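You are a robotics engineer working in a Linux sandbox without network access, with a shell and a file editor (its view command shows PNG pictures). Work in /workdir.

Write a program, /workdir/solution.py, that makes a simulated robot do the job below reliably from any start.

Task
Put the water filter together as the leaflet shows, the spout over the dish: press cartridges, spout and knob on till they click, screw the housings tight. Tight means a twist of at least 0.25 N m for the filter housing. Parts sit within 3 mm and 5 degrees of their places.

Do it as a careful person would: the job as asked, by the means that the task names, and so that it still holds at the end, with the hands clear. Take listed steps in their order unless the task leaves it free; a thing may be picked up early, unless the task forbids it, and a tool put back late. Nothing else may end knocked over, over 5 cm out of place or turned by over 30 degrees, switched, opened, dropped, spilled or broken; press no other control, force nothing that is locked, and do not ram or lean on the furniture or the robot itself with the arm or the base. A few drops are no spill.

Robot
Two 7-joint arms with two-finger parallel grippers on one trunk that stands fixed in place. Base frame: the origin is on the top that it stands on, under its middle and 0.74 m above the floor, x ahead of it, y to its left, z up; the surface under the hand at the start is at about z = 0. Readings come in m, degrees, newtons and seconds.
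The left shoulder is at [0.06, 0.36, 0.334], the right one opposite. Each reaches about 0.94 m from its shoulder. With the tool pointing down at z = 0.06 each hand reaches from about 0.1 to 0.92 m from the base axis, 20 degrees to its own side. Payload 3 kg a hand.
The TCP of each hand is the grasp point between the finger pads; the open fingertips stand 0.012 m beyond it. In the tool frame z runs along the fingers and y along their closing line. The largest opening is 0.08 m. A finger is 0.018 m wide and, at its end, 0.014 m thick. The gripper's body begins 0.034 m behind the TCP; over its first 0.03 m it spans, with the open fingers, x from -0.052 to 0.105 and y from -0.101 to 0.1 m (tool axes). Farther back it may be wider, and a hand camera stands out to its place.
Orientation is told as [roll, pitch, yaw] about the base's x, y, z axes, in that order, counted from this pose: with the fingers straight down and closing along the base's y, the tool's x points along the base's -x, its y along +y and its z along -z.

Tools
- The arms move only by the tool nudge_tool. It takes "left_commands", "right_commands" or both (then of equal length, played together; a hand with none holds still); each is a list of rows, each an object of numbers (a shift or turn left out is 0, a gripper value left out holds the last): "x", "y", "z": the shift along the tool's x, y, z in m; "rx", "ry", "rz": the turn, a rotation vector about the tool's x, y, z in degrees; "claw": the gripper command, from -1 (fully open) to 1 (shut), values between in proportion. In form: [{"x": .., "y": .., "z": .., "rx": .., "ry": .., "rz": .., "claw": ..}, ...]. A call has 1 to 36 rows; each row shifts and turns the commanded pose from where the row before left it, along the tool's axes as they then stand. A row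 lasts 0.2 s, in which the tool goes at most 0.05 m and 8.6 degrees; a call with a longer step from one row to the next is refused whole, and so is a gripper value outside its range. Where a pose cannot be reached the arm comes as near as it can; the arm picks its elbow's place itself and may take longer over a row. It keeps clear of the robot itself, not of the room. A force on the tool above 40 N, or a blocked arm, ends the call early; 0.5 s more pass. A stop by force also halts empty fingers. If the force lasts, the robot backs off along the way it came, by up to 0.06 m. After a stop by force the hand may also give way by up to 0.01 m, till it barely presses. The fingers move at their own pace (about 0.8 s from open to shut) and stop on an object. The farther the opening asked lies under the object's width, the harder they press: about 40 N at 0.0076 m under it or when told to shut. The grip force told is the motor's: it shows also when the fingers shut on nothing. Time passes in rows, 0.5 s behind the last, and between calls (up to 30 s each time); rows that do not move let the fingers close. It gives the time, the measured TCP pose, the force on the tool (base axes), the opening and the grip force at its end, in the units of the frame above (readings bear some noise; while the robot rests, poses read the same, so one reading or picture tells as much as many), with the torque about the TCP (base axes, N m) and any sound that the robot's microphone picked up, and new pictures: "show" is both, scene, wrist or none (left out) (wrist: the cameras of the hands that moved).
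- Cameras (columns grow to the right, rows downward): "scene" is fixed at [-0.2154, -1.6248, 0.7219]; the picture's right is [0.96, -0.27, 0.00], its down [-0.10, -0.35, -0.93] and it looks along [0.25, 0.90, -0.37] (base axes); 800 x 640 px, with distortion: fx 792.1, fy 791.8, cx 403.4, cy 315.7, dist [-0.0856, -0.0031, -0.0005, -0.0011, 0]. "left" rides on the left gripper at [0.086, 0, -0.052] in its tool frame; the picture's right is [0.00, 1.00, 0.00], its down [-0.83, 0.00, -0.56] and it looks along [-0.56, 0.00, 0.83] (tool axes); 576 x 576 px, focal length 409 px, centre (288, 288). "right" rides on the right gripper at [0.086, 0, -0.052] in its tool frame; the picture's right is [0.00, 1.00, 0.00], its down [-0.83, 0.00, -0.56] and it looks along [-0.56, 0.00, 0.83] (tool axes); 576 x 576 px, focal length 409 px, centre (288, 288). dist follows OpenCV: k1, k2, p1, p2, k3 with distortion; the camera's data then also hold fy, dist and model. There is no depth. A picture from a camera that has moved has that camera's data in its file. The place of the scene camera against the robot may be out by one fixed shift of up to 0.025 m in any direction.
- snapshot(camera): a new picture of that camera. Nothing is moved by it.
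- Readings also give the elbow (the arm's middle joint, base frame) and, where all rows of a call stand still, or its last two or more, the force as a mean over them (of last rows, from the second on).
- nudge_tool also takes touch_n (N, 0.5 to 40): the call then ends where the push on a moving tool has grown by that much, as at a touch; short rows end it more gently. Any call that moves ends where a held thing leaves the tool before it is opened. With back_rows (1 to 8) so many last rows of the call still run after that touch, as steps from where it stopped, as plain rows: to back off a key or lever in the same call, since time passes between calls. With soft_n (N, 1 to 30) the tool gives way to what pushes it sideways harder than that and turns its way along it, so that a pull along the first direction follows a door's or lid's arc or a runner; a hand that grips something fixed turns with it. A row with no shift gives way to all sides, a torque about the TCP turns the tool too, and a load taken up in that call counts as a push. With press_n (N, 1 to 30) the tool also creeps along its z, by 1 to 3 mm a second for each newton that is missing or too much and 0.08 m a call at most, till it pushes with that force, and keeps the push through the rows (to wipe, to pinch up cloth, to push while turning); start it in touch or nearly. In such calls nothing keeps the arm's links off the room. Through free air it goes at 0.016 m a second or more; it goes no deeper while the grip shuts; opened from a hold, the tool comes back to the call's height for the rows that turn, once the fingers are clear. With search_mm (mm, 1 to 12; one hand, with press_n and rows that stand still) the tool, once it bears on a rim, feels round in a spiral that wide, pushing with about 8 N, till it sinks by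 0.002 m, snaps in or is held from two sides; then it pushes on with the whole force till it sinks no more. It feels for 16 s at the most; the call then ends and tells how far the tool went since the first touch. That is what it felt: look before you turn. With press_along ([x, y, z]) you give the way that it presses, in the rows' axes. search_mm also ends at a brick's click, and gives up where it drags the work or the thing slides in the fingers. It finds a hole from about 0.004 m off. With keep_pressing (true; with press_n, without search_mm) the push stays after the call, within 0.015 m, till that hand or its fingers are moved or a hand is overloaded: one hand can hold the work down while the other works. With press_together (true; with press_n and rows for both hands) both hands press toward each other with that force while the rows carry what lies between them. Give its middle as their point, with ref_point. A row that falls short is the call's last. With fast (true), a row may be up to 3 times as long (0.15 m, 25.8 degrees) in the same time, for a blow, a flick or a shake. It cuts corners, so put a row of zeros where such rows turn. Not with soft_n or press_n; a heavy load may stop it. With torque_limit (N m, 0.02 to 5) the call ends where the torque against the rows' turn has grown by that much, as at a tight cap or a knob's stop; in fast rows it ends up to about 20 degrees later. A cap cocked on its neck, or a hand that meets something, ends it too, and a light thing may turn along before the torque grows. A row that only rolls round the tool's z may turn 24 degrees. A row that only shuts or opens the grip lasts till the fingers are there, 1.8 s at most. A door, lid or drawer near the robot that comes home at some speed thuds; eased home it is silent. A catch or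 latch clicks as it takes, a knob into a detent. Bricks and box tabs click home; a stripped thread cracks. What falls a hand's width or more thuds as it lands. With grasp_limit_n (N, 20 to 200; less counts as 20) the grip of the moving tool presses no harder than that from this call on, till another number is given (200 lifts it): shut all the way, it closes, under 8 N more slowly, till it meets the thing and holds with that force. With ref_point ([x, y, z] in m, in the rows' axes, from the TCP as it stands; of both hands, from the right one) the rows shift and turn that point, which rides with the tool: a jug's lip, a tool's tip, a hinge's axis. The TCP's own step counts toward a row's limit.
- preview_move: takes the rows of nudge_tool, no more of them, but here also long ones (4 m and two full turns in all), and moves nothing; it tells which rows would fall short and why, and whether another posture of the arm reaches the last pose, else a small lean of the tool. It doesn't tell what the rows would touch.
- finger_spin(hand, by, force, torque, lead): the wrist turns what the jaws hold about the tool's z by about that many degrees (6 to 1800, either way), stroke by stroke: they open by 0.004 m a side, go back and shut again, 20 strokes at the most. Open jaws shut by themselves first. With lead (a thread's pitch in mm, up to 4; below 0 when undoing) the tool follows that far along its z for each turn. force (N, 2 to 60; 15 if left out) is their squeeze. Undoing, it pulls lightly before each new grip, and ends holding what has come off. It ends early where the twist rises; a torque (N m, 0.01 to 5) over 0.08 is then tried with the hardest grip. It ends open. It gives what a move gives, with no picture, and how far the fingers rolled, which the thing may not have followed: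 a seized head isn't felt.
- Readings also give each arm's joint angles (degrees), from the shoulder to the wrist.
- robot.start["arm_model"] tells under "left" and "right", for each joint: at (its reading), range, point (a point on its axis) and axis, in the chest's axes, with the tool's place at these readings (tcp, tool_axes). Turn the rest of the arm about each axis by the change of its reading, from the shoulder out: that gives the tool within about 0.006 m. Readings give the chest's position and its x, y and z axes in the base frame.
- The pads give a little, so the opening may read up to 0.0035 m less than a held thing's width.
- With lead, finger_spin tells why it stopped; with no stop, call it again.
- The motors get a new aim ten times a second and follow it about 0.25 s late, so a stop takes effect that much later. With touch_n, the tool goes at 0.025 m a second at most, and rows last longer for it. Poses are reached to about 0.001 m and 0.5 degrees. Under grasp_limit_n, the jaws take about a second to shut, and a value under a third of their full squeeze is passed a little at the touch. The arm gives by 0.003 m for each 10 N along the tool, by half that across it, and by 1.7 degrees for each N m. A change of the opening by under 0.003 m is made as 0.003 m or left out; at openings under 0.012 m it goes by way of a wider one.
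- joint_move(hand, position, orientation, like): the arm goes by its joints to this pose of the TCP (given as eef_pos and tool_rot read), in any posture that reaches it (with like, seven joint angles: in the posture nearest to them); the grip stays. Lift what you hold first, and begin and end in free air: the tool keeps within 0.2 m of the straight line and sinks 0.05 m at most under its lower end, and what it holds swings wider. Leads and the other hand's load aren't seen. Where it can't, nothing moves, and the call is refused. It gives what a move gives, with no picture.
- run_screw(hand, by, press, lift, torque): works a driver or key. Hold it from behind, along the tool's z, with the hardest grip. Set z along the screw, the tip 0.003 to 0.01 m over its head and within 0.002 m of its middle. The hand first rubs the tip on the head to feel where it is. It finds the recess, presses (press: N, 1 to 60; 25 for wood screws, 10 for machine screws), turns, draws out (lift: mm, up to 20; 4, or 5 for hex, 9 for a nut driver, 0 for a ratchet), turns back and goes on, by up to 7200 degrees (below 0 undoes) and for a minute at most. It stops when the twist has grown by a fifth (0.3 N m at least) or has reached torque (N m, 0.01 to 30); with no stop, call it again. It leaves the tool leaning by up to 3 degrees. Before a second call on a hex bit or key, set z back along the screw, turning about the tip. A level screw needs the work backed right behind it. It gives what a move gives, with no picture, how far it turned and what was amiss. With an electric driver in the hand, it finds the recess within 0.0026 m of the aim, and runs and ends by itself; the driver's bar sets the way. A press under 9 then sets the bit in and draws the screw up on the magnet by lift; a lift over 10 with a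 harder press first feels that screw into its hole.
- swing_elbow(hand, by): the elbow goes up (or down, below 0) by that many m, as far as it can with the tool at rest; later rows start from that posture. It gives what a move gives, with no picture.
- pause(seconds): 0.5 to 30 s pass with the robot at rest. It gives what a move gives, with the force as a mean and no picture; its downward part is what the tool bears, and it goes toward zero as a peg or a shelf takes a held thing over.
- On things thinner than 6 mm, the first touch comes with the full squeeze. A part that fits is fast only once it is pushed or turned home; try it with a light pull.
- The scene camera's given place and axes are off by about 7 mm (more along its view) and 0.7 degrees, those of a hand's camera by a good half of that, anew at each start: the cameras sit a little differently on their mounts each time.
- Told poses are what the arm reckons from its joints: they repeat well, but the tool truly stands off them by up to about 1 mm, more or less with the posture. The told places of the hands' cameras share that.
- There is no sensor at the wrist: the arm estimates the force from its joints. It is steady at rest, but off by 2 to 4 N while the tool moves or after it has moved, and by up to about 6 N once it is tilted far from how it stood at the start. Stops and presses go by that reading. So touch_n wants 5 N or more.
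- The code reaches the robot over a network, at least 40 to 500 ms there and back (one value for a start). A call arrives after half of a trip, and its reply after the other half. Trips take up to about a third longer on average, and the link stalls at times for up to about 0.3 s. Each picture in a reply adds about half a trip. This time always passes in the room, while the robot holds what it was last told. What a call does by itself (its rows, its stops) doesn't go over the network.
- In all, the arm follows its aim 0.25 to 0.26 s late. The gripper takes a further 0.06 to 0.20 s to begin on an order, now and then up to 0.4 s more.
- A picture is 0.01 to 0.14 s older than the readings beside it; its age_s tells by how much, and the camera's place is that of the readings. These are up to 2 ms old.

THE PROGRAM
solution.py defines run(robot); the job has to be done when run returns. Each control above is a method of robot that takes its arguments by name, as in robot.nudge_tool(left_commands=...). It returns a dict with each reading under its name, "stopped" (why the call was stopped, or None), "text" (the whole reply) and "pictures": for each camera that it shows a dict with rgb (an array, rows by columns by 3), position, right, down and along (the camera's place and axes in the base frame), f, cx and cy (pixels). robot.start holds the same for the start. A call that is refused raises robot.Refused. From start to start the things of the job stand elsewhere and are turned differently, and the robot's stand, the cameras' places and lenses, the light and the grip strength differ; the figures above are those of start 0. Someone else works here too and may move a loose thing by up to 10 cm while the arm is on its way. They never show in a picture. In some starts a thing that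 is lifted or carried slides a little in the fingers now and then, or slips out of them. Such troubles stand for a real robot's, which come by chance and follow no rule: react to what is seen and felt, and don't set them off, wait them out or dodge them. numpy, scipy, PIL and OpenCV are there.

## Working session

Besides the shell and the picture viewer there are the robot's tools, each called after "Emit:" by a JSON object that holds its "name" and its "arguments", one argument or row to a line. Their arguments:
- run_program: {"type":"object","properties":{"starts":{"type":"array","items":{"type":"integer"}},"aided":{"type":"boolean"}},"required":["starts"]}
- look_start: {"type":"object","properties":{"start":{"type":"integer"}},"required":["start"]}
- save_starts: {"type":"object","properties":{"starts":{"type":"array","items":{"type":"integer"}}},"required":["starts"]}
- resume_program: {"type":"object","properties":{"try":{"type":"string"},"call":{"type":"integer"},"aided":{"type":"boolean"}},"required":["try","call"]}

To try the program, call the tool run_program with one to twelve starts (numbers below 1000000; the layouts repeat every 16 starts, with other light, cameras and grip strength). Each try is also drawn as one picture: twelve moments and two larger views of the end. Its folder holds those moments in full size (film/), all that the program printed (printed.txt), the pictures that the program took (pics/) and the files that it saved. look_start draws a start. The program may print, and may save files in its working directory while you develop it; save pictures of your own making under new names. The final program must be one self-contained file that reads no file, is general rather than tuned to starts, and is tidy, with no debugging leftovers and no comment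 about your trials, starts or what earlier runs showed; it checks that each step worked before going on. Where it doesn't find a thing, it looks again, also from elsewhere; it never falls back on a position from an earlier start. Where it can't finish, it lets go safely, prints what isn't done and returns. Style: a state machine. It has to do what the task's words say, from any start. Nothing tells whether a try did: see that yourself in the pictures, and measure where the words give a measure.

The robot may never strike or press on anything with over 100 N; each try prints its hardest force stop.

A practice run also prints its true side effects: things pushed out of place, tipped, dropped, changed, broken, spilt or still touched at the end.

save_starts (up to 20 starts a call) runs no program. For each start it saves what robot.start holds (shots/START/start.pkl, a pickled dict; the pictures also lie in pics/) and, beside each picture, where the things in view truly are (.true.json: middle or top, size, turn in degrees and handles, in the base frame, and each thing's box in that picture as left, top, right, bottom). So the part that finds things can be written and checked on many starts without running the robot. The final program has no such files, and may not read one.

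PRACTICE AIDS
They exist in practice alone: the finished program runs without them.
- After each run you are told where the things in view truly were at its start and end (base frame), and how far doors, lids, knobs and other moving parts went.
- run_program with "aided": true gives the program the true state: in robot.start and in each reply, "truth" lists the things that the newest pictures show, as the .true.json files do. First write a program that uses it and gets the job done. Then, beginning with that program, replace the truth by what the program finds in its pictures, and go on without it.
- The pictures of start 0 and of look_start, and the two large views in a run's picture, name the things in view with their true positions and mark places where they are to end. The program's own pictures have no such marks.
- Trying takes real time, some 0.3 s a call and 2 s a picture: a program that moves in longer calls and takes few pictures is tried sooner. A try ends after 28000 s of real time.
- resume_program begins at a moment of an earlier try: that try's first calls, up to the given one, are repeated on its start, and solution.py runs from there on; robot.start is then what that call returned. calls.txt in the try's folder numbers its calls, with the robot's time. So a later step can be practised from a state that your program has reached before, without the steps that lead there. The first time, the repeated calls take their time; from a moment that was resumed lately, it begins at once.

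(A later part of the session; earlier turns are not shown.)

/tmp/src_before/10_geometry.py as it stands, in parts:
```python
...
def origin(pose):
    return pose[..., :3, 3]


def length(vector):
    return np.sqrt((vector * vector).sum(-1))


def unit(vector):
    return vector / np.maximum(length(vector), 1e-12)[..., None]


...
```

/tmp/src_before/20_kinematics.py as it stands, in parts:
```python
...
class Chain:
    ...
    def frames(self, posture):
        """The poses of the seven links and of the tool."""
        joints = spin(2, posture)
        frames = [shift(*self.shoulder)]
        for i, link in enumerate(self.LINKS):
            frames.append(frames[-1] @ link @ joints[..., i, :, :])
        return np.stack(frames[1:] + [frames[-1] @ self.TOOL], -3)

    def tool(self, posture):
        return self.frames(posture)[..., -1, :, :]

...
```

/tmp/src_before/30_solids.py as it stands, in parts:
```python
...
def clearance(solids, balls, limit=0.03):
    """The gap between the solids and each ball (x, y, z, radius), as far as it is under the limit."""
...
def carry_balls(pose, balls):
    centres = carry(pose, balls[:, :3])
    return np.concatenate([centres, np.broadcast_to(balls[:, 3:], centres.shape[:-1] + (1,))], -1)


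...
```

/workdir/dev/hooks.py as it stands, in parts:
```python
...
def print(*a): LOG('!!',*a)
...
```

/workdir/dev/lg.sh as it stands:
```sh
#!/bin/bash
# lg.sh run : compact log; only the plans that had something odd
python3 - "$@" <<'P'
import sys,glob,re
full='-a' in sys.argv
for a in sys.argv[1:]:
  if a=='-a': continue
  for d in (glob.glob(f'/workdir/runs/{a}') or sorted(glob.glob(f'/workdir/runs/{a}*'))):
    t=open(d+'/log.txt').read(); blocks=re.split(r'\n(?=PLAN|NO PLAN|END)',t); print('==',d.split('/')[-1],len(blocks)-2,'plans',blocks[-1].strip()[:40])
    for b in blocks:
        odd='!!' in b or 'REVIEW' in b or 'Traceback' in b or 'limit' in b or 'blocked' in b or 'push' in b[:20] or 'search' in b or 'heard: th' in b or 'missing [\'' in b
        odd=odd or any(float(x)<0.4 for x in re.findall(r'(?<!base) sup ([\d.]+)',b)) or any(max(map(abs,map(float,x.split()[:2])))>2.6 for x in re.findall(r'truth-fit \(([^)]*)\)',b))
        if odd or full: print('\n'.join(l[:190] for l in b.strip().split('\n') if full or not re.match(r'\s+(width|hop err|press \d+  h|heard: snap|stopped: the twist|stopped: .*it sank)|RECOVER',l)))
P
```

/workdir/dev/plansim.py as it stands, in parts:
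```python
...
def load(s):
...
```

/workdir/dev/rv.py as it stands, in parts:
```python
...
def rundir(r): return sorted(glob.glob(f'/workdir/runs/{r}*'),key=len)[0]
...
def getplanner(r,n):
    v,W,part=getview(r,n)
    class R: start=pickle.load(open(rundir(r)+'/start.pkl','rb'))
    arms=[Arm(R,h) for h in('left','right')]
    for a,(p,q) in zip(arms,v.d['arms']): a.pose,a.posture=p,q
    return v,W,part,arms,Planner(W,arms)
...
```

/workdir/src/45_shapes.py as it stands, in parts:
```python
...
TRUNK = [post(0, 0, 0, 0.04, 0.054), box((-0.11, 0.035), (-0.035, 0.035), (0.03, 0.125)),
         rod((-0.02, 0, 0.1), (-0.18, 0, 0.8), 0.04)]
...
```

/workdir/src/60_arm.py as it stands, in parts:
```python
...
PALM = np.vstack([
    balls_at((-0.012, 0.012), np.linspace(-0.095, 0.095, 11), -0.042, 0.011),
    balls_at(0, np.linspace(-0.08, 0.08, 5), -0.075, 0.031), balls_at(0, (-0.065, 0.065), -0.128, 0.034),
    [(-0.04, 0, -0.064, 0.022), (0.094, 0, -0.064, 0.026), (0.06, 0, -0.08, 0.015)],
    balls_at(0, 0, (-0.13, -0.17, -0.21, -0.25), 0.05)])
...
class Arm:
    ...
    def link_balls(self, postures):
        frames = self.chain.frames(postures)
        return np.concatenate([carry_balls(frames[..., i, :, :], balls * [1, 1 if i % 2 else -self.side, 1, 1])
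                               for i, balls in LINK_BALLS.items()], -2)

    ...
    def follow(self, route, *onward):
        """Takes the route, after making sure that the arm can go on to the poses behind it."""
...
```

Emit:
{"name": "run_program", "arguments": {
  "starts": [48,49,50,51,53,55,56,58,59,60,61,63],
  "aided": true
}}

```text
start 48: the program ran to its end; ended at 1432 s after 562 calls; force stops 2, the hardest at 40 N; side effects: none; picture: runs/032_start48/film.png
truly, at the start (base frame, m): seal ring middle [0.191, -0.5, 0.004], turned -36.0 degrees; seal ring middle [0.212, -0.297, 0.004], turned -8.0 degrees; drip dish middle [0.302, -0.499, 0.01], turned -41.0 degrees; sediment cartridge middle [0.461, 0.128, 0.017], turned -101.0 degrees; filter housing middle [0.082, 0.22, 0.028], turned -9.0 degrees; carbon cartridge middle [0.325, 0.126, 0.017], turned 12.0 degrees; filter housing middle [0.142, 0.055, 0.028], turned -158.0 degrees; mineral cartridge middle [0.327, 0.322, 0.017], turned 171.0 degrees; filter housing middle [0.504, 0.273, 0.028], turned -45.0 degrees; spout middle [0.419, -0.09, 0.075], turned -102.0 degrees; tap knob middle [0.267, -0.135, 0.013], turned 117.0 degrees; leaflet middle [0.619, -0.11, 0.133], turned -90.0 degrees; spout rest middle [0.35, -0.4, 0.014], turned -90.0 degrees
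truly, at the end (base frame, m): seal ring middle [0.368, -0.064, 0.034], turned 157.0 degrees; seal ring middle [0.368, 0.019, 0.034], turned -47.0 degrees; seal ring middle [0.369, -0.15, 0.034], turned 43.0 degrees; drip dish middle [0.34, -0.223, 0.032], turned -85.0 degrees; filter housing middle [0.368, -0.065, 0.087], turned -162.0 degrees; filter housing middle [0.368, 0.02, 0.087], turned -106.0 degrees; filter housing middle [0.368, -0.15, 0.087], turned 87.0 degrees; spout middle [0.371, -0.222, 0.105], turned -91.0 degrees; tap knob middle [0.38, -0.278, 0.043], turned -107.0 degrees
setbacks 0 open 0

start 49: the program ran to its end; ended at 1234 s after 490 calls; force stops 0; side effects: none; picture: runs/032_start49/film.png
truly, at the start (base frame, m): seal ring middle [0.292, 0.124, 0.004], turned 83.0 degrees; sediment cartridge middle [0.362, 0.441, 0.017], turned -44.0 degrees; filter housing middle [0.54, 0.433, 0.028], turned 37.0 degrees; carbon cartridge middle [0.532, 0.186, 0.017], turned 49.0 degrees; filter housing middle [0.231, 0.337, 0.028], turned -122.0 degrees; mineral cartridge middle [0.513, 0.118, 0.017], turned -173.0 degrees; filter housing middle [0.407, 0.317, 0.028], turned 147.0 degrees; spout middle [0.441, -0.259, 0.016], turned 103.0 degrees; tap knob middle [0.274, 0.018, 0.013], turned 118.0 degrees; leaflet middle [0.669, 0.04, 0.133], turned -90.0 degrees
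truly, at the end (base frame, m): seal ring middle [0.418, 0.084, 0.034], turned 90.0 degrees; seal ring middle [0.417, 0.17, 0.034], turned 1.0 degrees; seal ring middle [0.418, -0.001, 0.034], turned -33.0 degrees; drip dish middle [0.389, -0.072, 0.032], turned -76.0 degrees; filter housing middle [0.418, 0.0, 0.087], turned -137.0 degrees; filter housing middle [0.418, 0.085, 0.087], turned 180.0 degrees; filter housing middle [0.418, 0.17, 0.087], turned -123.0 degrees; spout middle [0.421, -0.072, 0.105], turned -90.0 degrees; tap knob middle [0.43, -0.128, 0.043], turned 44.0 degrees
setbacks 0 open 0

start 50: the program ran to its end; ended at 1376 s after 542 calls; force stops 1, the hardest at 40 N; side effects: none; picture: runs/032_start50/film.png
truly, at the start (base frame, m): seal ring middle [0.295, 0.059, 0.004], turned -179.0 degrees; seal ring middle [0.285, -0.042, 0.004], turned 69.0 degrees; drip dish middle [0.227, -0.223, 0.01], turned 39.0 degrees; sediment cartridge middle [0.393, 0.419, 0.017], turned -68.0 degrees; filter housing middle [0.344, 0.264, 0.028], turned 43.0 degrees; carbon cartridge middle [0.492, 0.195, 0.017], turned 86.0 degrees; mineral cartridge middle [0.499, 0.04, 0.017], turned 158.0 degrees; filter housing middle [0.596, 0.344, 0.028], turned 89.0 degrees; spout middle [0.36, -0.396, 0.009], turned 144.0 degrees; tap knob middle [0.594, -0.237, 0.013], turned -81.0 degrees; leaflet middle [0.659, 0.042, 0.133], turned -88.0 degrees; spout rest middle [0.406, -0.293, 0.014], turned -91.0 degrees
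truly, at the end (base frame, m): seal ring middle [0.417, 0.085, 0.034], turned -179.0 degrees; seal ring middle [0.418, 0.169, 0.034], turned -178.0 degrees; seal ring middle [0.418, -0.001, 0.034], turned 69.0 degrees; drip dish middle [0.389, -0.071, 0.032], turned 56.0 degrees; filter housing middle [0.418, 0.0, 0.087], turned -122.0 degrees; filter housing middle [0.418, 0.085, 0.087], turned -123.0 degrees; filter housing middle [0.418, 0.17, 0.087], turned -179.0 degrees; spout middle [0.421, -0.072, 0.105], turned -91.0 degrees; tap knob middle [0.43, -0.128, 0.043], turned -20.0 degrees
setbacks 0 open 0

start 51: the program ran to its end; ended at 1273 s after 533 calls; force stops 0; side effects: none; picture: runs/032_start51/film.png
truly, at the start (base frame, m): seal ring middle [0.505, -0.182, 0.004], turned 110.0 degrees; seal ring middle [0.128, 0.105, 0.004], turned -111.0 degrees; seal ring middle [0.181, -0.096, 0.004], turned -127.0 degrees; drip dish middle [0.297, -0.396, 0.01], turned -145.0 degrees; sediment cartridge middle [0.161, -0.001, 0.017], turned -155.0 degrees; filter housing middle [0.34, 0.287, 0.028], turned 91.0 degrees; carbon cartridge middle [0.299, 0.125, 0.017], turned -32.0 degrees; filter housing middle [0.439, 0.203, 0.028], turned -131.0 degrees; mineral cartridge middle [0.31, -0.03, 0.017], turned -127.0 degrees; filter housing middle [0.217, 0.305, 0.028], turned 61.0 degrees; spout middle [0.301, -0.184, 0.009], turned 98.0 degrees; tap knob middle [0.103, -0.225, 0.013], turned -44.0 degrees; leaflet middle [0.674, -0.083, 0.133], turned -91.0 degrees; spout rest middle [0.4, -0.35, 0.014], turned -90.0 degrees
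truly, at the end (base frame, m): seal ring middle [0.418, -0.1, 0.034], turned 109.0 degrees; seal ring middle [0.418, 0.069, 0.034], turned -113.0 degrees; seal ring middle [0.417, -0.015, 0.034], turned -135.0 degrees; drip dish middle [0.389, -0.172, 0.032], turned 156.0 degrees; filter housing middle [0.418, -0.015, 0.087], turned -151.0 degrees; filter housing middle [0.418, 0.07, 0.087], turned 164.0 degrees; filter housing middle [0.418, -0.1, 0.087], turned -170.0 degrees; spout middle [0.421, -0.172, 0.105], turned -90.0 degrees; tap knob middle [0.43, -0.228, 0.043], turned -135.0 degrees
setbacks 0 open 0

start 53: the program ran to its end; ended at 1477 s after 599 calls; force stops 0; side effects: none; picture: runs/032_start53/film.png
truly, at the start (base frame, m): seal ring middle [0.498, 0.157, 0.004], turned -51.0 degrees; seal ring middle [0.293, 0.161, 0.004], turned -117.0 degrees; seal ring middle [0.175, 0.141, 0.004], turned -146.0 degrees; sediment cartridge middle [0.28, 0.314, 0.017], turned -104.0 degrees; filter housing middle [0.599, 0.479, 0.028], turned -50.0 degrees; carbon cartridge middle [0.375, 0.545, 0.017], turned -100.0 degrees; filter housing middle [0.214, 0.435, 0.028], turned 31.0 degrees; mineral cartridge middle [0.19, 0.316, 0.017], turned -125.0 degrees; filter housing middle [0.489, 0.37, 0.028], turned 6.0 degrees; spout middle [0.231, -0.092, 0.009], turned -104.0 degrees; tap knob middle [0.523, 0.043, 0.013], turned 17.0 degrees; leaflet middle [0.669, 0.14, 0.133], turned -90.0 degrees; spout rest middle [0.4, -0.15, 0.014], turned -90.0 degrees
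truly, at the end (base frame, m): seal ring middle [0.418, 0.185, 0.034], turned -46.0 degrees; seal ring middle [0.418, 0.1, 0.034], turned -117.0 degrees; seal ring middle [0.417, 0.271, 0.034], turned -154.0 degrees; drip dish middle [0.389, 0.029, 0.032], turned -68.0 degrees; filter housing middle [0.418, 0.185, 0.087], turned 109.0 degrees; filter housing middle [0.418, 0.27, 0.087], turned 127.0 degrees; filter housing middle [0.418, 0.1, 0.087], turned 148.0 degrees; spout middle [0.421, 0.028, 0.105], turned -90.0 degrees; tap knob middle [0.43, -0.028, 0.043], turned -104.0 degrees
setbacks 1 open 0

start 55: the program ran to its end; ended at 1261 s after 558 calls; force stops 0; side effects: none; picture: runs/032_start55/film.png
truly, at the start (base frame, m): seal ring middle [0.508, -0.093, 0.004], turned 140.0 degrees; seal ring middle [0.257, -0.168, 0.004], turned -98.0 degrees; seal ring middle [0.189, -0.264, 0.004], turned 82.0 degrees; drip dish middle [0.27, -0.415, 0.01], turned -18.0 degrees; sediment cartridge middle [0.34, 0.233, 0.017], turned -30.0 degrees; filter housing middle [0.309, 0.042, 0.028], turned -111.0 degrees; carbon cartridge middle [0.408, 0.355, 0.017], turned -97.0 degrees; filter housing middle [0.279, 0.385, 0.028], turned -48.0 degrees; mineral cartridge middle [0.194, 0.213, 0.017], turned -155.0 degrees; filter housing middle [0.466, 0.187, 0.028], turned 145.0 degrees; spout middle [0.464, -0.286, 0.014], turned 108.0 degrees; tap knob middle [0.33, -0.118, 0.013], turned -88.0 degrees; leaflet middle [0.677, 0.007, 0.133], turned -90.0 degrees; spout rest middle [0.4, -0.35, 0.014], turned -90.0 degrees
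truly, at the end (base frame, m): seal ring middle [0.417, -0.1, 0.034], turned 140.0 degrees; seal ring middle [0.418, -0.014, 0.034], turned -96.0 degrees; seal ring middle [0.418, 0.069, 0.034], turned 86.0 degrees; drip dish middle [0.27, -0.415, 0.01], turned -18.0 degrees; filter housing middle [0.418, -0.015, 0.087], turned -177.0 degrees; filter housing middle [0.355, 0.205, 0.028], turned 54.0 degrees; mineral cartridge middle [0.418, -0.1, 0.073], turned 8.0 degrees; filter housing middle [0.418, 0.07, 0.087], turned 41.0 degrees; spout middle [0.464, -0.286, 0.014], turned 108.0 degrees; tap knob middle [0.33, -0.118, 0.013], turned -88.0 degrees
setbacks 21 open 4

start 56: the program ran to its end; ended at 1275 s after 527 calls; force stops 0; side effects: none; picture: runs/032_start56/film.png
truly, at the start (base frame, m): seal ring middle [0.5, -0.196, 0.004], turned 17.0 degrees; seal ring middle [0.232, -0.12, 0.004], turned 38.0 degrees; seal ring middle [0.204, -0.015, 0.004], turned 6.0 degrees; drip dish middle [0.109, -0.245, 0.01], turned -4.0 degrees; sediment cartridge middle [0.494, -0.039, 0.017], turned 100.0 degrees; filter housing middle [0.272, 0.125, 0.028], turned 32.0 degrees; carbon cartridge middle [0.484, 0.073, 0.017], turned 11.0 degrees; filter housing middle [0.439, 0.143, 0.028], turned 10.0 degrees; mineral cartridge middle [0.119, 0.143, 0.017], turned 24.0 degrees; filter housing middle [0.409, 0.256, 0.028], turned -81.0 degrees; spout middle [0.392, -0.521, 0.009], turned -150.0 degrees; tap knob middle [0.318, 0.003, 0.013], turned -37.0 degrees; leaflet middle [0.666, -0.103, 0.133], turned -89.0 degrees; spout rest middle [0.325, -0.426, 0.014], turned -114.0 degrees
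truly, at the end (base frame, m): seal ring middle [0.417, -0.149, 0.034], turned 23.0 degrees; seal ring middle [0.417, -0.065, 0.034], turned 41.0 degrees; seal ring middle [0.417, 0.02, 0.034], turned -4.0 degrees; drip dish middle [0.39, -0.221, 0.032], turned -132.0 degrees; filter housing middle [0.418, 0.02, 0.087], turned 149.0 degrees; filter housing middle [0.418, -0.065, 0.087], turned 164.0 degrees; filter housing middle [0.418, -0.15, 0.087], turned 164.0 degrees; spout middle [0.421, -0.222, 0.105], turned -90.0 degrees; tap knob middle [0.43, -0.278, 0.043], turned 54.0 degrees
setbacks 3 open 0

start 58: the program ran to its end; ended at 1476 s after 631 calls; force stops 1, the hardest at 40 N; side effects: none; picture: runs/032_start58/film.png
truly, at the start (base frame, m): seal ring middle [0.198, 0.112, 0.004], turned -96.0 degrees; seal ring middle [0.128, -0.118, 0.004], turned -31.0 degrees; seal ring middle [0.202, 0.021, 0.004], turned 180.0 degrees; drip dish middle [0.496, -0.134, 0.01], turned 124.0 degrees; sediment cartridge middle [0.201, 0.349, 0.017], turned -107.0 degrees; filter housing middle [0.256, 0.212, 0.028], turned 7.0 degrees; carbon cartridge middle [0.337, 0.308, 0.017], turned -100.0 degrees; filter housing middle [0.517, 0.234, 0.028], turned 94.0 degrees; mineral cartridge middle [0.303, 0.064, 0.017], turned -55.0 degrees; filter housing middle [0.097, 0.181, 0.028], turned 5.0 degrees; spout middle [0.219, -0.106, 0.009], turned 49.0 degrees; tap knob middle [0.508, 0.025, 0.013], turned 164.0 degrees; leaflet middle [0.669, -0.005, 0.133], turned -91.0 degrees; spout rest middle [0.4, -0.25, 0.014], turned -90.0 degrees
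truly, at the end (base frame, m): seal ring middle [0.418, 0.085, 0.034], turned -96.0 degrees; seal ring middle [0.417, 0.17, 0.034], turned -13.0 degrees; seal ring middle [0.419, 0.0, 0.034], turned -178.0 degrees; drip dish middle [0.389, -0.071, 0.032], turned 154.0 degrees; filter housing middle [0.418, 0.0, 0.087], turned 120.0 degrees; filter housing middle [0.418, 0.17, 0.087], turned -156.0 degrees; filter housing middle [0.418, 0.085, 0.087], turned 131.0 degrees; spout middle [0.421, -0.072, 0.105], turned -90.0 degrees; tap knob middle [0.43, -0.128, 0.043], turned 149.0 degrees
setbacks 2 open 0

start 59: the program ran to its end; ended at 1311 s after 537 calls; force stops 0; side effects: none; picture: runs/032_start59/film.png
truly, at the start (base frame, m): seal ring middle [0.248, 0.044, 0.004], turned -7.0 degrees; seal ring middle [0.182, -0.059, 0.004], turned -52.0 degrees; seal ring middle [0.306, -0.1, 0.004], turned 95.0 degrees; drip dish middle [0.306, -0.302, 0.01], turned -94.0 degrees; sediment cartridge middle [0.327, -0.006, 0.017], turned -86.0 degrees; filter housing middle [0.308, 0.165, 0.028], turned -172.0 degrees; carbon cartridge middle [0.512, 0.242, 0.017], turned -63.0 degrees; filter housing middle [0.329, 0.31, 0.028], turned -142.0 degrees; mineral cartridge middle [0.331, 0.079, 0.043], turned 179.0 degrees; filter housing middle [0.155, 0.129, 0.028], turned -106.0 degrees; spout middle [0.18, -0.17, 0.009], turned -154.0 degrees; tap knob middle [0.524, -0.107, 0.013], turned 123.0 degrees; leaflet middle [0.663, -0.108, 0.133], turned -88.0 degrees; spout rest middle [0.4, -0.35, 0.014], turned -90.0 degrees
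truly, at the end (base frame, m): seal ring middle [0.418, 0.07, 0.034], turned -7.0 degrees; seal ring middle [0.418, -0.015, 0.034], turned -50.0 degrees; seal ring middle [0.418, -0.1, 0.034], turned 95.0 degrees; drip dish middle [0.389, -0.172, 0.032], turned 10.0 degrees; filter housing middle [0.418, -0.1, 0.087], turned -165.0 degrees; filter housing middle [0.418, -0.015, 0.087], turned 167.0 degrees; filter housing middle [0.418, 0.07, 0.087], turned -164.0 degrees; spout middle [0.421, -0.172, 0.105], turned -89.0 degrees; tap knob middle [0.43, -0.228, 0.043], turned -120.0 degrees
setbacks 0 open 0

start 60: the program ran to its end; ended at 1335 s after 530 calls; force stops 0; side effects: none; picture: runs/032_start60/film.png
truly, at the start (base frame, m): seal ring middle [0.293, -0.167, 0.004], turned 147.0 degrees; seal ring middle [0.515, -0.125, 0.004], turned -162.0 degrees; seal ring middle [0.513, -0.265, 0.004], turned 6.0 degrees; drip dish middle [0.195, -0.278, 0.01], turned -122.0 degrees; sediment cartridge middle [0.228, 0.224, 0.017], turned -21.0 degrees; filter housing middle [0.587, 0.253, 0.028], turned -45.0 degrees; carbon cartridge middle [0.195, -0.033, 0.017], turned 178.0 degrees; filter housing middle [0.205, 0.297, 0.028], turned -91.0 degrees; mineral cartridge middle [0.291, 0.079, 0.017], turned 68.0 degrees; filter housing middle [0.405, 0.241, 0.028], turned -147.0 degrees; spout middle [0.49, -0.133, 0.075], turned 162.0 degrees; tap knob middle [0.188, -0.101, 0.013], turned 96.0 degrees; leaflet middle [0.669, -0.06, 0.133], turned -90.0 degrees; spout rest middle [0.4, -0.35, 0.014], turned -90.0 degrees
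truly, at the end (base frame, m): seal ring middle [0.418, -0.1, 0.034], turned -166.0 degrees; seal ring middle [0.418, 0.07, 0.034], turned -162.0 degrees; seal ring middle [0.419, -0.015, 0.034], turned 4.0 degrees; drip dish middle [0.389, -0.173, 0.032], turned 160.0 degrees; filter housing middle [0.418, -0.015, 0.087], turned -120.0 degrees; filter housing middle [0.418, -0.1, 0.087], turned 176.0 degrees; filter housing middle [0.418, 0.07, 0.087], turned 164.0 degrees; spout middle [0.421, -0.172, 0.105], turned -90.0 degrees; tap knob middle [0.43, -0.228, 0.043], turned 67.0 degrees; tea basket middle [0.3, 0.85, 0.031], turned -90.0 degrees
setbacks 1 open 0

start 61: the program ran to its end; ended at 1503 s after 604 calls; force stops 0; side effects: none; picture: runs/032_start61/film.png
truly, at the start (base frame, m): seal ring middle [0.507, 0.211, 0.004], turned -77.0 degrees; seal ring middle [0.153, 0.144, 0.004], turned -96.0 degrees; seal ring middle [0.297, 0.099, 0.004], turned 76.0 degrees; drip dish middle [0.2, -0.228, 0.01], turned -48.0 degrees; sediment cartridge middle [0.555, 0.42, 0.017], turned 142.0 degrees; filter housing middle [0.432, 0.523, 0.028], turned 95.0 degrees; carbon cartridge middle [0.386, 0.407, 0.017], turned -136.0 degrees; filter housing middle [0.268, 0.349, 0.028], turned 136.0 degrees; mineral cartridge middle [0.199, 0.471, 0.017], turned -137.0 degrees; filter housing middle [0.289, 0.215, 0.028], turned 82.0 degrees; spout middle [0.479, -0.229, 0.015], turned -124.0 degrees; tap knob middle [0.546, -0.135, 0.013], turned -99.0 degrees; leaflet middle [0.669, 0.14, 0.133], turned -90.0 degrees; spout rest middle [0.47, -0.179, 0.014], turned -90.0 degrees
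truly, at the end (base frame, m): seal ring middle [0.418, 0.185, 0.034], turned -75.0 degrees; seal ring middle [0.418, 0.27, 0.034], turned -89.0 degrees; seal ring middle [0.418, 0.1, 0.034], turned 77.0 degrees; drip dish middle [0.389, 0.028, 0.032], turned 102.0 degrees; filter housing middle [0.418, 0.185, 0.087], turned -92.0 degrees; filter housing middle [0.418, 0.1, 0.087], turned 121.0 degrees; filter housing middle [0.418, 0.27, 0.087], turned -102.0 degrees; spout middle [0.421, 0.028, 0.105], turned -89.0 degrees; tap knob middle [0.43, -0.028, 0.043], turned -146.0 degrees
setbacks 4 open 0

start 63: the program ran to its end; ended at 1424 s after 609 calls; force stops 1, the hardest at 40 N; side effects: none; picture: runs/032_start63/film.png
truly, at the start (base frame, m): seal ring middle [0.3, -0.075, 0.004], turned -16.0 degrees; seal ring middle [0.217, 0.167, 0.004], turned 130.0 degrees; seal ring middle [0.238, -0.329, 0.004], turned -137.0 degrees; drip dish middle [0.33, -0.47, 0.01], turned 25.0 degrees; sediment cartridge middle [0.299, 0.055, 0.017], turned -76.0 degrees; filter housing middle [0.304, 0.282, 0.028], turned -177.0 degrees; carbon cartridge middle [0.545, 0.37, 0.017], turned -66.0 degrees; filter housing middle [0.057, 0.2, 0.028], turned 134.0 degrees; mineral cartridge middle [0.162, 0.028, 0.017], turned -88.0 degrees; filter housing middle [0.428, 0.283, 0.028], turned 120.0 degrees; spout middle [0.313, -0.147, 0.015], turned -95.0 degrees; tap knob middle [0.504, -0.132, 0.013], turned 19.0 degrees; leaflet middle [0.655, -0.027, 0.133], turned -87.0 degrees; spout rest middle [0.4, -0.35, 0.014], turned -90.0 degrees
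truly, at the end (base frame, m): seal ring middle [0.419, -0.015, 0.034], turned -11.0 degrees; seal ring middle [0.418, 0.07, 0.034], turned 131.0 degrees; seal ring middle [0.417, -0.1, 0.034], turned -123.0 degrees; drip dish middle [0.389, -0.172, 0.032], turned 10.0 degrees; filter housing middle [0.418, -0.015, 0.087], turned -153.0 degrees; filter housing middle [0.418, -0.1, 0.087], turned -104.0 degrees; filter housing middle [0.418, 0.07, 0.087], turned -76.0 degrees; spout middle [0.421, -0.172, 0.105], turned -89.0 degrees; tap knob middle [0.43, -0.228, 0.043], turned 147.0 degrees
setbacks 3 open 0
```

```bash
cd /workdir; bash dev/lg.sh 032_start55 | cut -c1-220 | grep -v seatfit | head -90
```

```text
== 032_start55 24 plans END clock 1261 real 1478
PLAN 323s left white cartridge at [0.34  0.234 0.017] grip z69 tilt 75 -> lie
   v36 appro d(0.0 -0.6 0.0) turn 0 sup 0.89 truth-fit (-0.3 -0.6 -0.1)
   feel off (-0.3 -0.1 4.3)
!! Setback: the fingers met something
   (v37 in approach)
LOOK_AGAIN
PLAN 461s right white cartridge at [ 0.591 -0.41   0.042] grip z52 tilt 0 -> seat
   v47 appro d(1.0 -2.3 0.0) turn 0 sup 0.29 truth-fit (-0.8 0.4 0.5)
!! Setback: the white cartridge isn't where it was
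   (v48 in approach)
LOOK_AGAIN
PLAN 531s right green cartridge at [0.195 0.214 0.017] grip z42 tilt 120 -> lie
   v55 appro d(-1.8 -1.0 -0.0) turn 0 sup 0.91 truth-fit (1.3 0.2 -0.1)
   v56 fit green d(-0.7 -0.1 0.6) rot[ 0 -1  0] sup 0.09 truth-fit (1.6 -1.3 -0.6)
   feel off (-0.3 -0.3 6.5)
   v57 check d(3.5 0.0 -0.0) turn 0 sup 0.63 truth-fit (-2.5 0.3 -0.1)
PLAN 713s right housing at [0.449 0.251 0.049] grip z92 tilt 0 -> seat
   v67 appro d(0.5 -1.1 -0.0) turn 0 sup 0.65 truth-fit (-0.0 -0.4 -0.0)
   stopped: stopped in row 5 (right hand): the held thing left the tool; the commanded pose is now the measured one
   heard: thud
!! Setback: stopped in row 5 (right hand): the held thing left the tool; the commanded pose is now the measured one
   (v68 in carry)
LOOK_AGAIN
PLAN 1137s left housing at [0.425 0.265 0.028] grip z82 tilt 60 -> up
   v90 appro d(-0.3 -0.5 0.0) turn 0 sup 0.71 truth-fit (-1.4 0.5 -0.2)
   stopped: stopped in row 12 (left hand): the held thing left the tool; the commanded pose is now the measured one
!! Setback: stopped in row 12 (left hand): the held thing left the tool; the commanded pose is now the measured one
   (v91 in carry)
LOOK_AGAIN
PLAN 1184s right housing at [0.358 0.208 0.028] grip z82 tilt 60 -> up
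!! hop off 7.0
   preview 1 of 16 right hand would fall short: row 13, 14, 15, 16 (row 13: the arm would meet the other arm; short by 0.017 m and 0.0 degrees; another posture of the arm reaches the last po
!! Setback: the way is out of reach
   (v95 in approach)
PLAN 1203s right housing at [0.358 0.208 0.028] grip z82 tilt 60 -> up
   v96 appro d(-0.1 -1.1 -0.0) turn 0 sup 0.79 truth-fit (0.6 -0.3 -0.2)
   preview 2 of 25 right hand would fall short: row 2, 3, 4, 5, 6, 7, 8, 9, 10, 11 (row 2: the arm would meet the other arm; short by 0.041 m and 0.0 degrees; another posture of the arm reac
!! Setback: the way is out of reach
   (v97 in carry)
!! Setback: the arm fell short
   (v98 in recover)
!! Setback: the arm fell short
   (v99 in recover)
!! Setback: the arm fell short
   (v100 in recover)
!! Setback: the arm fell short
   (v101 in recover)
!! Setback: the arm fell short
   (v102 in recover)
!! Setback: the arm fell short
   (v103 in recover)
!! Setback: the arm fell short
   (v104 in recover)
!! Setback: the arm fell short
   (v105 in recover)
!! Setback: the arm fell short
   (v106 in recover)
!! Setback: the arm fell short
   (v107 in recover)
!! Setback: the arm fell short
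   (v108 in recover)
!! Setback: the arm fell short
   (v109 in recover)
!! Setback: the arm fell short
   (v110 in recover)
!! Setback: the arm fell short
   (v111 in recover)
!! Setback: the arm fell short
   (v112 in recover)
LEAVE
   feel off (-0.2 0.8 30.2)
!! Not done: a housing isn't fitted.
!! Not done: a dish isn't fitted.
!! Not done: a spout isn't fitted.
!! Not done: a knob isn't fitted.
```

```bash
cd /workdir && cat > /tmp/t.py <<'P'
import sys; sys.path.insert(0,'/workdir/dev')
from rv import *
np.set_printoptions(suppress=True,precision=3,linewidth=200)
for n in (91,92,93,94,95,96,97,98):
    v,W,part,arms,P=getplanner('032_start55',n)
    print(n,v.d['state'],v.d['hand'])
    for a in arms:
        F=a.chain.frames(a.posture); print('   ',a.hand,origin(a.pose),np.degrees(a.posture).round(),'elbow',origin(F[3]),'wrist',origin(F[5]))
for k in (1,2):
    print(pickle.load(open(rundir('032_start55')+'/preview%d.pkl'%k,'rb'))[3][:700])
P
python3 /tmp/t.py; ls runs/032_start55/film; grep -n "joint_move" runs/032_start55/calls.txt | tail -8 | cut -c1-260
```

```text
91 carry left
    left [0.418 0.269 0.105] [  18.    7.  -32. -148.    5.  135.   17.] elbow [0.176 0.353 0.639] wrist [0.406 0.278 0.33 ]
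    right [ 0.249 -0.72   0.461] [ -32.  -31.  -23. -127.  -12.   98.   -1.] elbow [-0.039 -0.336  0.644] wrist [ 0.194 -0.651  0.667]
92 look_again left
    left [0.47  0.234 0.269] [  14.    5.  -35. -121.    8.   91.    6.] elbow [0.166 0.338 0.642] wrist [0.502 0.205 0.49 ]
    right [ 0.249 -0.72   0.461] [ -32.  -31.  -23. -127.  -12.   98.   -1.] elbow [-0.039 -0.336  0.644] wrist [ 0.194 -0.651  0.667]
93 look_again left
    left [0.467 0.274 0.269] [  -3.  -24.  -12. -156.   12.  145.  126.] elbow [0.007 0.345 0.656] wrist [0.337 0.28  0.453]
    right [ 0.249 -0.72   0.461] [ -32.  -31.  -23. -127.  -12.   98.   -1.] elbow [-0.039 -0.336  0.644] wrist [ 0.194 -0.651  0.667]
94 look_again left
    left [0.433 0.295 0.268] [  29.  -24.  -24. -153.  -49.  115.  -55.] elbow [0.023 0.301 0.653] wrist [0.362 0.37  0.469]
    right [ 0.249 -0.72   0.461] [ -32.  -31.  -23. -127.  -12.   98.   -1.] elbow [-0.039 -0.336  0.644] wrist [ 0.194 -0.651  0.667]
95 approach right
    left [0.248 0.719 0.46 ] [  52.  -28.    8. -128.    4.  100.    9.] elbow [0.003 0.306 0.651] wrist [0.201 0.644 0.667]
    right [0.377 0.214 0.43 ] [ 26.  41.  71. -72. -64.  71. -59.] elbow [ 0.23  -0.191  0.556] wrist [0.28  0.191 0.632]
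96 approach right
    left [0.248 0.719 0.46 ] [  52.  -28.    8. -128.    4.  100.    9.] elbow [0.003 0.306 0.651] wrist [0.201 0.644 0.667]
    right [0.33  0.228 0.09 ] [ 55.  43.  21. -94. -48. 115. -44.] elbow [ 0.194 -0.12   0.511] wrist [0.255 0.206 0.301]
97 carry right
    left [0.248 0.719 0.46 ] [  52.  -28.    8. -128.    4.  100.    9.] elbow [0.003 0.306 0.651] wrist [0.201 0.644 0.667]
    right [0.33  0.226 0.091] [ 55.  43.  20. -95. -48. 115. -44.] elbow [ 0.193 -0.121  0.513] wrist [0.255 0.205 0.301]
98 recover right
    left [0.248 0.719 0.46 ] [  52.  -28.    8. -128.    4.  100.    9.] elbow [0.003 0.306 0.651] wrist [0.201 0.644 0.667]
    right [0.33  0.226 0.095] [ 55.  42.  21. -95. -48. 115. -44.] elbow [ 0.192 -0.123  0.515] wrist [0.255 0.204 0.306]
right hand would fall short: row 13, 14, 15, 16 (row 13: the arm would meet the other arm; short by 0.017 m and 0.0 degrees; another posture of the arm reaches the last pose)
right hand would fall short: row 2, 3, 4, 5, 6, 7, 8, 9, 10, 11 (row 2: the arm would meet the other arm; short by 0.041 m and 0.0 degrees; another posture of the arm reaches the last pose)
00_0s.png
01_47s.png
02_95s.png
03_143s.png
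04_202s.png
05_294s.png
06_370s.png
07_520s.png
08_716s.png
09_957s.png
10_1098s.png
11_1261s.png
355:355 751.9 s joint_move
356:356 754.1 s joint_move
357:357 756.4 s joint_move
358:358 758.7 s joint_move
383:383 811.6 s joint_move
384:384 814.3 s joint_move
507:507 1196.3 s joint_move
508:508 1199.5 s joint_move
```

View /workdir/runs/032_start55/film.png

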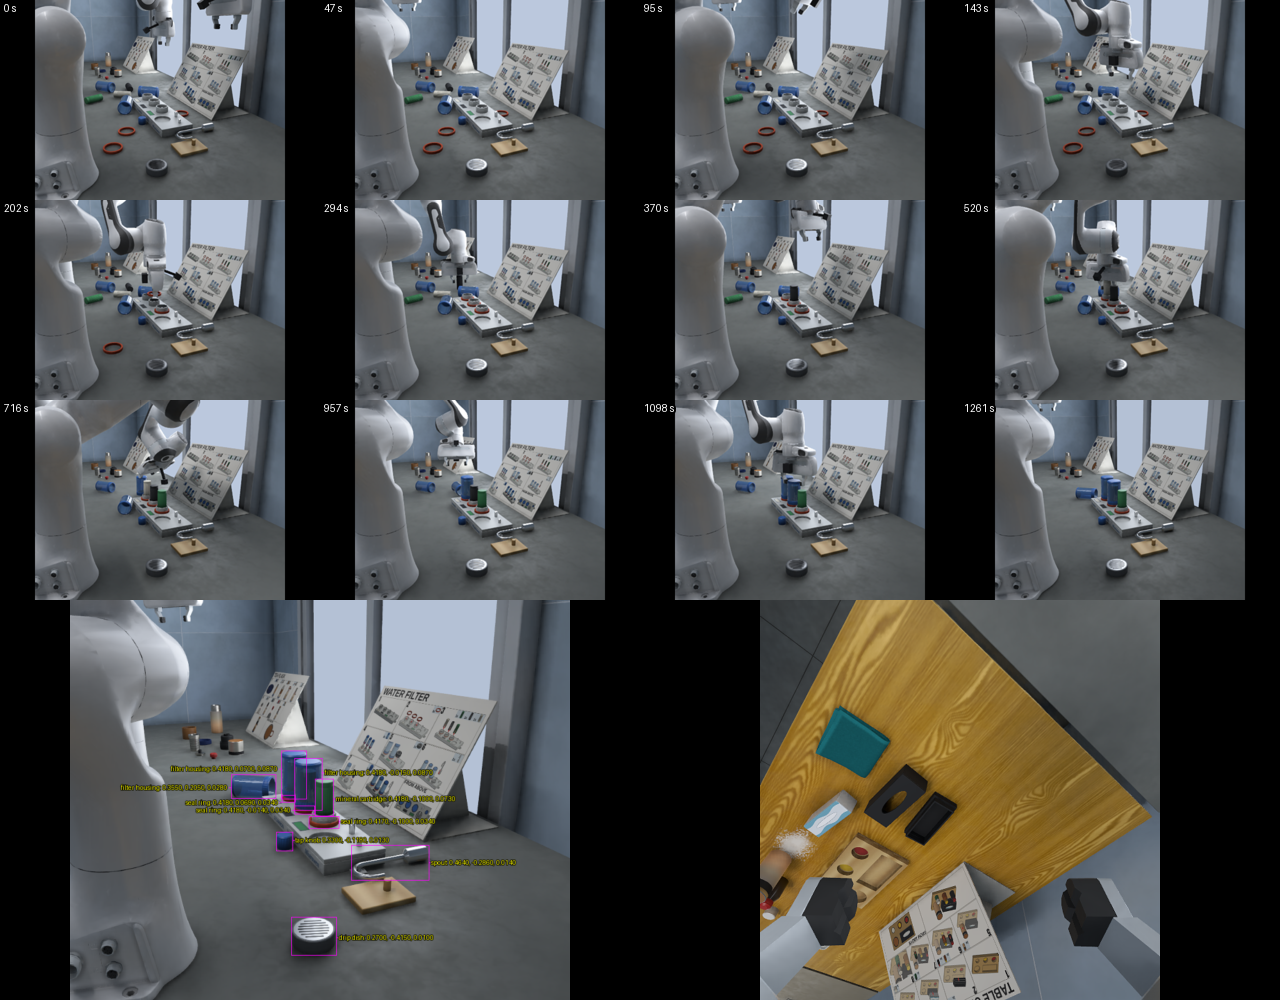

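```bash
cd /workdir && cat > /tmp/t.py <<'P'
import sys; sys.path.insert(0,'/workdir/dev')
from rv import *
np.set_printoptions(suppress=True,precision=3,linewidth=200)
Q={0:[],1:[]}
for f in sorted(glob.glob('/workdir/runs/03[12]*/view*[05].pkl')):
    d=pickle.load(open(f,'rb'))
    for i,(p,q) in enumerate(d['arms']):
        if abs(abs(p[1,3])-0.72)<0.01 and abs(p[2,3]-0.46)<0.01: Q[i].append(np.degrees(q))
for i in Q: print(i,len(Q[i]),np.percentile(np.array(Q[i])[:,:3],[0,5,25,50,75,95,100],axis=0).round().T)
v,W,part,arms,P=getplanner('032_start55',98)
L,R=arms
def near(q,ql):
    B=np.vstack([R.link_balls(q),carry_balls(R.chain.tool(q),PALM)])
    F=L.chain.frames(ql); ax=F[1][:3,2]; c=origin(F[1])
    out=[]
    for h in (0.06,0.08):
        t=np.clip((B[:,:3]-c)@ax,-h,h); d=length(B[:,:3]-c-t[:,None]*ax)-B[:,3]; out.append((d.argmin(),round(d.min(),3)))
    a,b=c,origin(F[2]); t=np.clip((B[:,:3]-a)@unit(b-a),0,0.316); d=length(B[:,:3]-a-t[:,None]*unit(b-a))-B[:,3]; out.append((d.argmin(),round(d.min(),3)))
    d=np.hypot(B[:,0]-.06,B[:,1]-.36)-B[:,3]; out.append((d.argmin(),round(d.min(),3)))
    return out, round(clearance(TRUNK,B,0.2).min(),3)
print('stuck',near(R.posture,L.posture))
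for k in (1,2):
    h,q,Ps,t=pickle.load(open(rundir('032_start55')+'/preview%d.pkl'%k,'rb'))
    qs=R.chain.follow(q,Ps)
    for i,qq in enumerate(qs[:16]):
        if k==2 and i<13 or k==1 and i>8: print(k,i+1,origin(Ps[i]),near(qq,L.posture))
P
python3 /tmp/t.py; grep -h "other arm" runs/0[23]*/log.txt | wc -l; grep -h "preview" runs/03*/log.txt | cut -c1-150 | head -20
```

```text
0 135 [[ -4.  10.  20.  36.  51.  82. 116.]
 [-47. -39. -34. -30. -28. -28. -27.]
 [-40. -16.   9.  21.  32.  39.  46.]]
1 178 [[-94. -74. -54. -44. -30.  -4.   9.]
 [-50. -42. -31. -29. -28. -28. -27.]
 [-48. -43. -25. -14.  -6.  10.  26.]]
stuck ([(np.int64(45), np.float64(0.075)), (np.int64(45), np.float64(0.058)), (np.int64(45), np.float64(0.13)), (np.int64(45), np.float64(0.129))], np.float64(0.014))
1 10 [0.344 0.224 0.187] ([(np.int64(45), np.float64(0.104)), (np.int64(45), np.float64(0.089)), (np.int64(45), np.float64(0.153)), (np.int64(45), np.float64(0.143))], np.float64(0.007))
1 11 [0.341 0.225 0.163] ([(np.int64(45), np.float64(0.092)), (np.int64(45), np.float64(0.075)), (np.int64(45), np.float64(0.145)), (np.int64(45), np.float64(0.14))], np.float64(0.012))
1 12 [0.337 0.226 0.139] ([(np.int64(45), np.float64(0.083)), (np.int64(45), np.float64(0.065)), (np.int64(45), np.float64(0.137)), (np.int64(45), np.float64(0.136))], np.float64(0.016))
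1 13 [0.334 0.227 0.114] ([(np.int64(45), np.float64(0.077)), (np.int64(45), np.float64(0.06)), (np.int64(45), np.float64(0.133)), (np.int64(45), np.float64(0.133))], np.float64(0.019))
1 14 [0.331 0.228 0.09 ] ([(np.int64(45), np.float64(0.077)), (np.int64(45), np.float64(0.06)), (np.int64(45), np.float64(0.131)), (np.int64(45), np.float64(0.129))], np.float64(0.018))
1 15 [0.331 0.228 0.09 ] ([(np.int64(45), np.float64(0.077)), (np.int64(45), np.float64(0.06)), (np.int64(45), np.float64(0.131)), (np.int64(45), np.float64(0.129))], np.float64(0.018))
1 16 [0.331 0.228 0.03 ] ([(np.int64(45), np.float64(0.102)), (np.int64(45), np.float64(0.088)), (np.int64(45), np.float64(0.15)), (np.int64(45), np.float64(0.129))], np.float64(0.024))
2 1 [0.33  0.226 0.091] ([(np.int64(45), np.float64(0.076)), (np.int64(45), np.float64(0.059)), (np.int64(45), np.float64(0.13)), (np.int64(45), np.float64(0.128))], np.float64(0.016))
2 2 [0.337 0.224 0.139] ([(np.int64(45), np.float64(0.081)), (np.int64(45), np.float64(0.064)), (np.int64(45), np.float64(0.136)), (np.int64(45), np.float64(0.135))], np.float64(0.017))
2 3 [0.343 0.222 0.188] ([(np.int64(45), np.float64(0.103)), (np.int64(45), np.float64(0.088)), (np.int64(45), np.float64(0.152)), (np.int64(45), np.float64(0.142))], np.float64(0.016))
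2 4 [0.347 0.221 0.212] ([(np.int64(7), np.float64(0.114)), (np.int64(7), np.float64(0.097)), (np.int64(7), np.float64(0.157)), (np.int64(45), np.float64(0.145))], np.float64(0.016))
2 5 [0.353 0.219 0.26 ] ([(np.int64(7), np.float64(0.134)), (np.int64(7), np.float64(0.118)), (np.int64(7), np.float64(0.157)), (np.int64(45), np.float64(0.152))], np.float64(0.015))
2 6 [0.36  0.217 0.309] ([(np.int64(7), np.float64(0.161)), (np.int64(7), np.float64(0.147)), (np.int64(7), np.float64(0.159)), (np.int64(45), np.float64(0.159))], np.float64(0.055))
2 7 [0.366 0.215 0.357] ([(np.int64(7), np.float64(0.193)), (np.int64(7), np.float64(0.181)), (np.int64(7), np.float64(0.164)), (np.int64(7), np.float64(0.162))], np.float64(0.066))
2 8 [0.373 0.213 0.406] ([(np.int64(39), np.float64(0.225)), (np.int64(39), np.float64(0.208)), (np.int64(7), np.float64(0.172)), (np.int64(7), np.float64(0.161))], np.float64(0.067))
2 9 [0.376 0.214 0.43 ] ([(np.int64(39), np.float64(0.244)), (np.int64(39), np.float64(0.228)), (np.int64(7), np.float64(0.188)), (np.int64(7), np.float64(0.171))], np.float64(0.068))
2 10 [0.376 0.216 0.43 ] ([(np.int64(39), np.float64(0.248)), (np.int64(39), np.float64(0.232)), (np.int64(7), np.float64(0.2)), (np.int64(7), np.float64(0.182))], np.float64(0.069))
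2 11 [0.376 0.22  0.43 ] ([(np.int64(39), np.float64(0.258)), (np.int64(39), np.float64(0.242)), (np.int64(7), np.float64(0.225)), (np.int64(7), np.float64(0.203))], np.float64(0.07))
2 12 [0.375 0.224 0.43 ] ([(np.int64(39), np.float64(0.268)), (np.int64(39), np.float64(0.252)), (np.int64(7), np.float64(0.251)), (np.int64(7), np.float64(0.226))], np.float64(0.069))
2 13 [0.375 0.227 0.43 ] ([(np.int64(39), np.float64(0.278)), (np.int64(39), np.float64(0.262)), (np.int64(7), np.float64(0.279)), (np.int64(7), np.float64(0.249))], np.float64(0.068))
2
   preview 1 of 16 right hand would fall short: row 13, 14, 15, 16 (row 13: the arm would meet the other arm; short by 0.017 m and 0.0 degrees; anothe
   preview 2 of 25 right hand would fall short: row 2, 3, 4, 5, 6, 7, 8, 9, 10, 11 (row 2: the arm would meet the other arm; short by 0.041 m and 0.0 
   preview 1 of 25 left hand would fall short: row 24, 25 (row 24: the arm would meet the robot's body; short by 0.005 m and 0.0 degrees; another post
```

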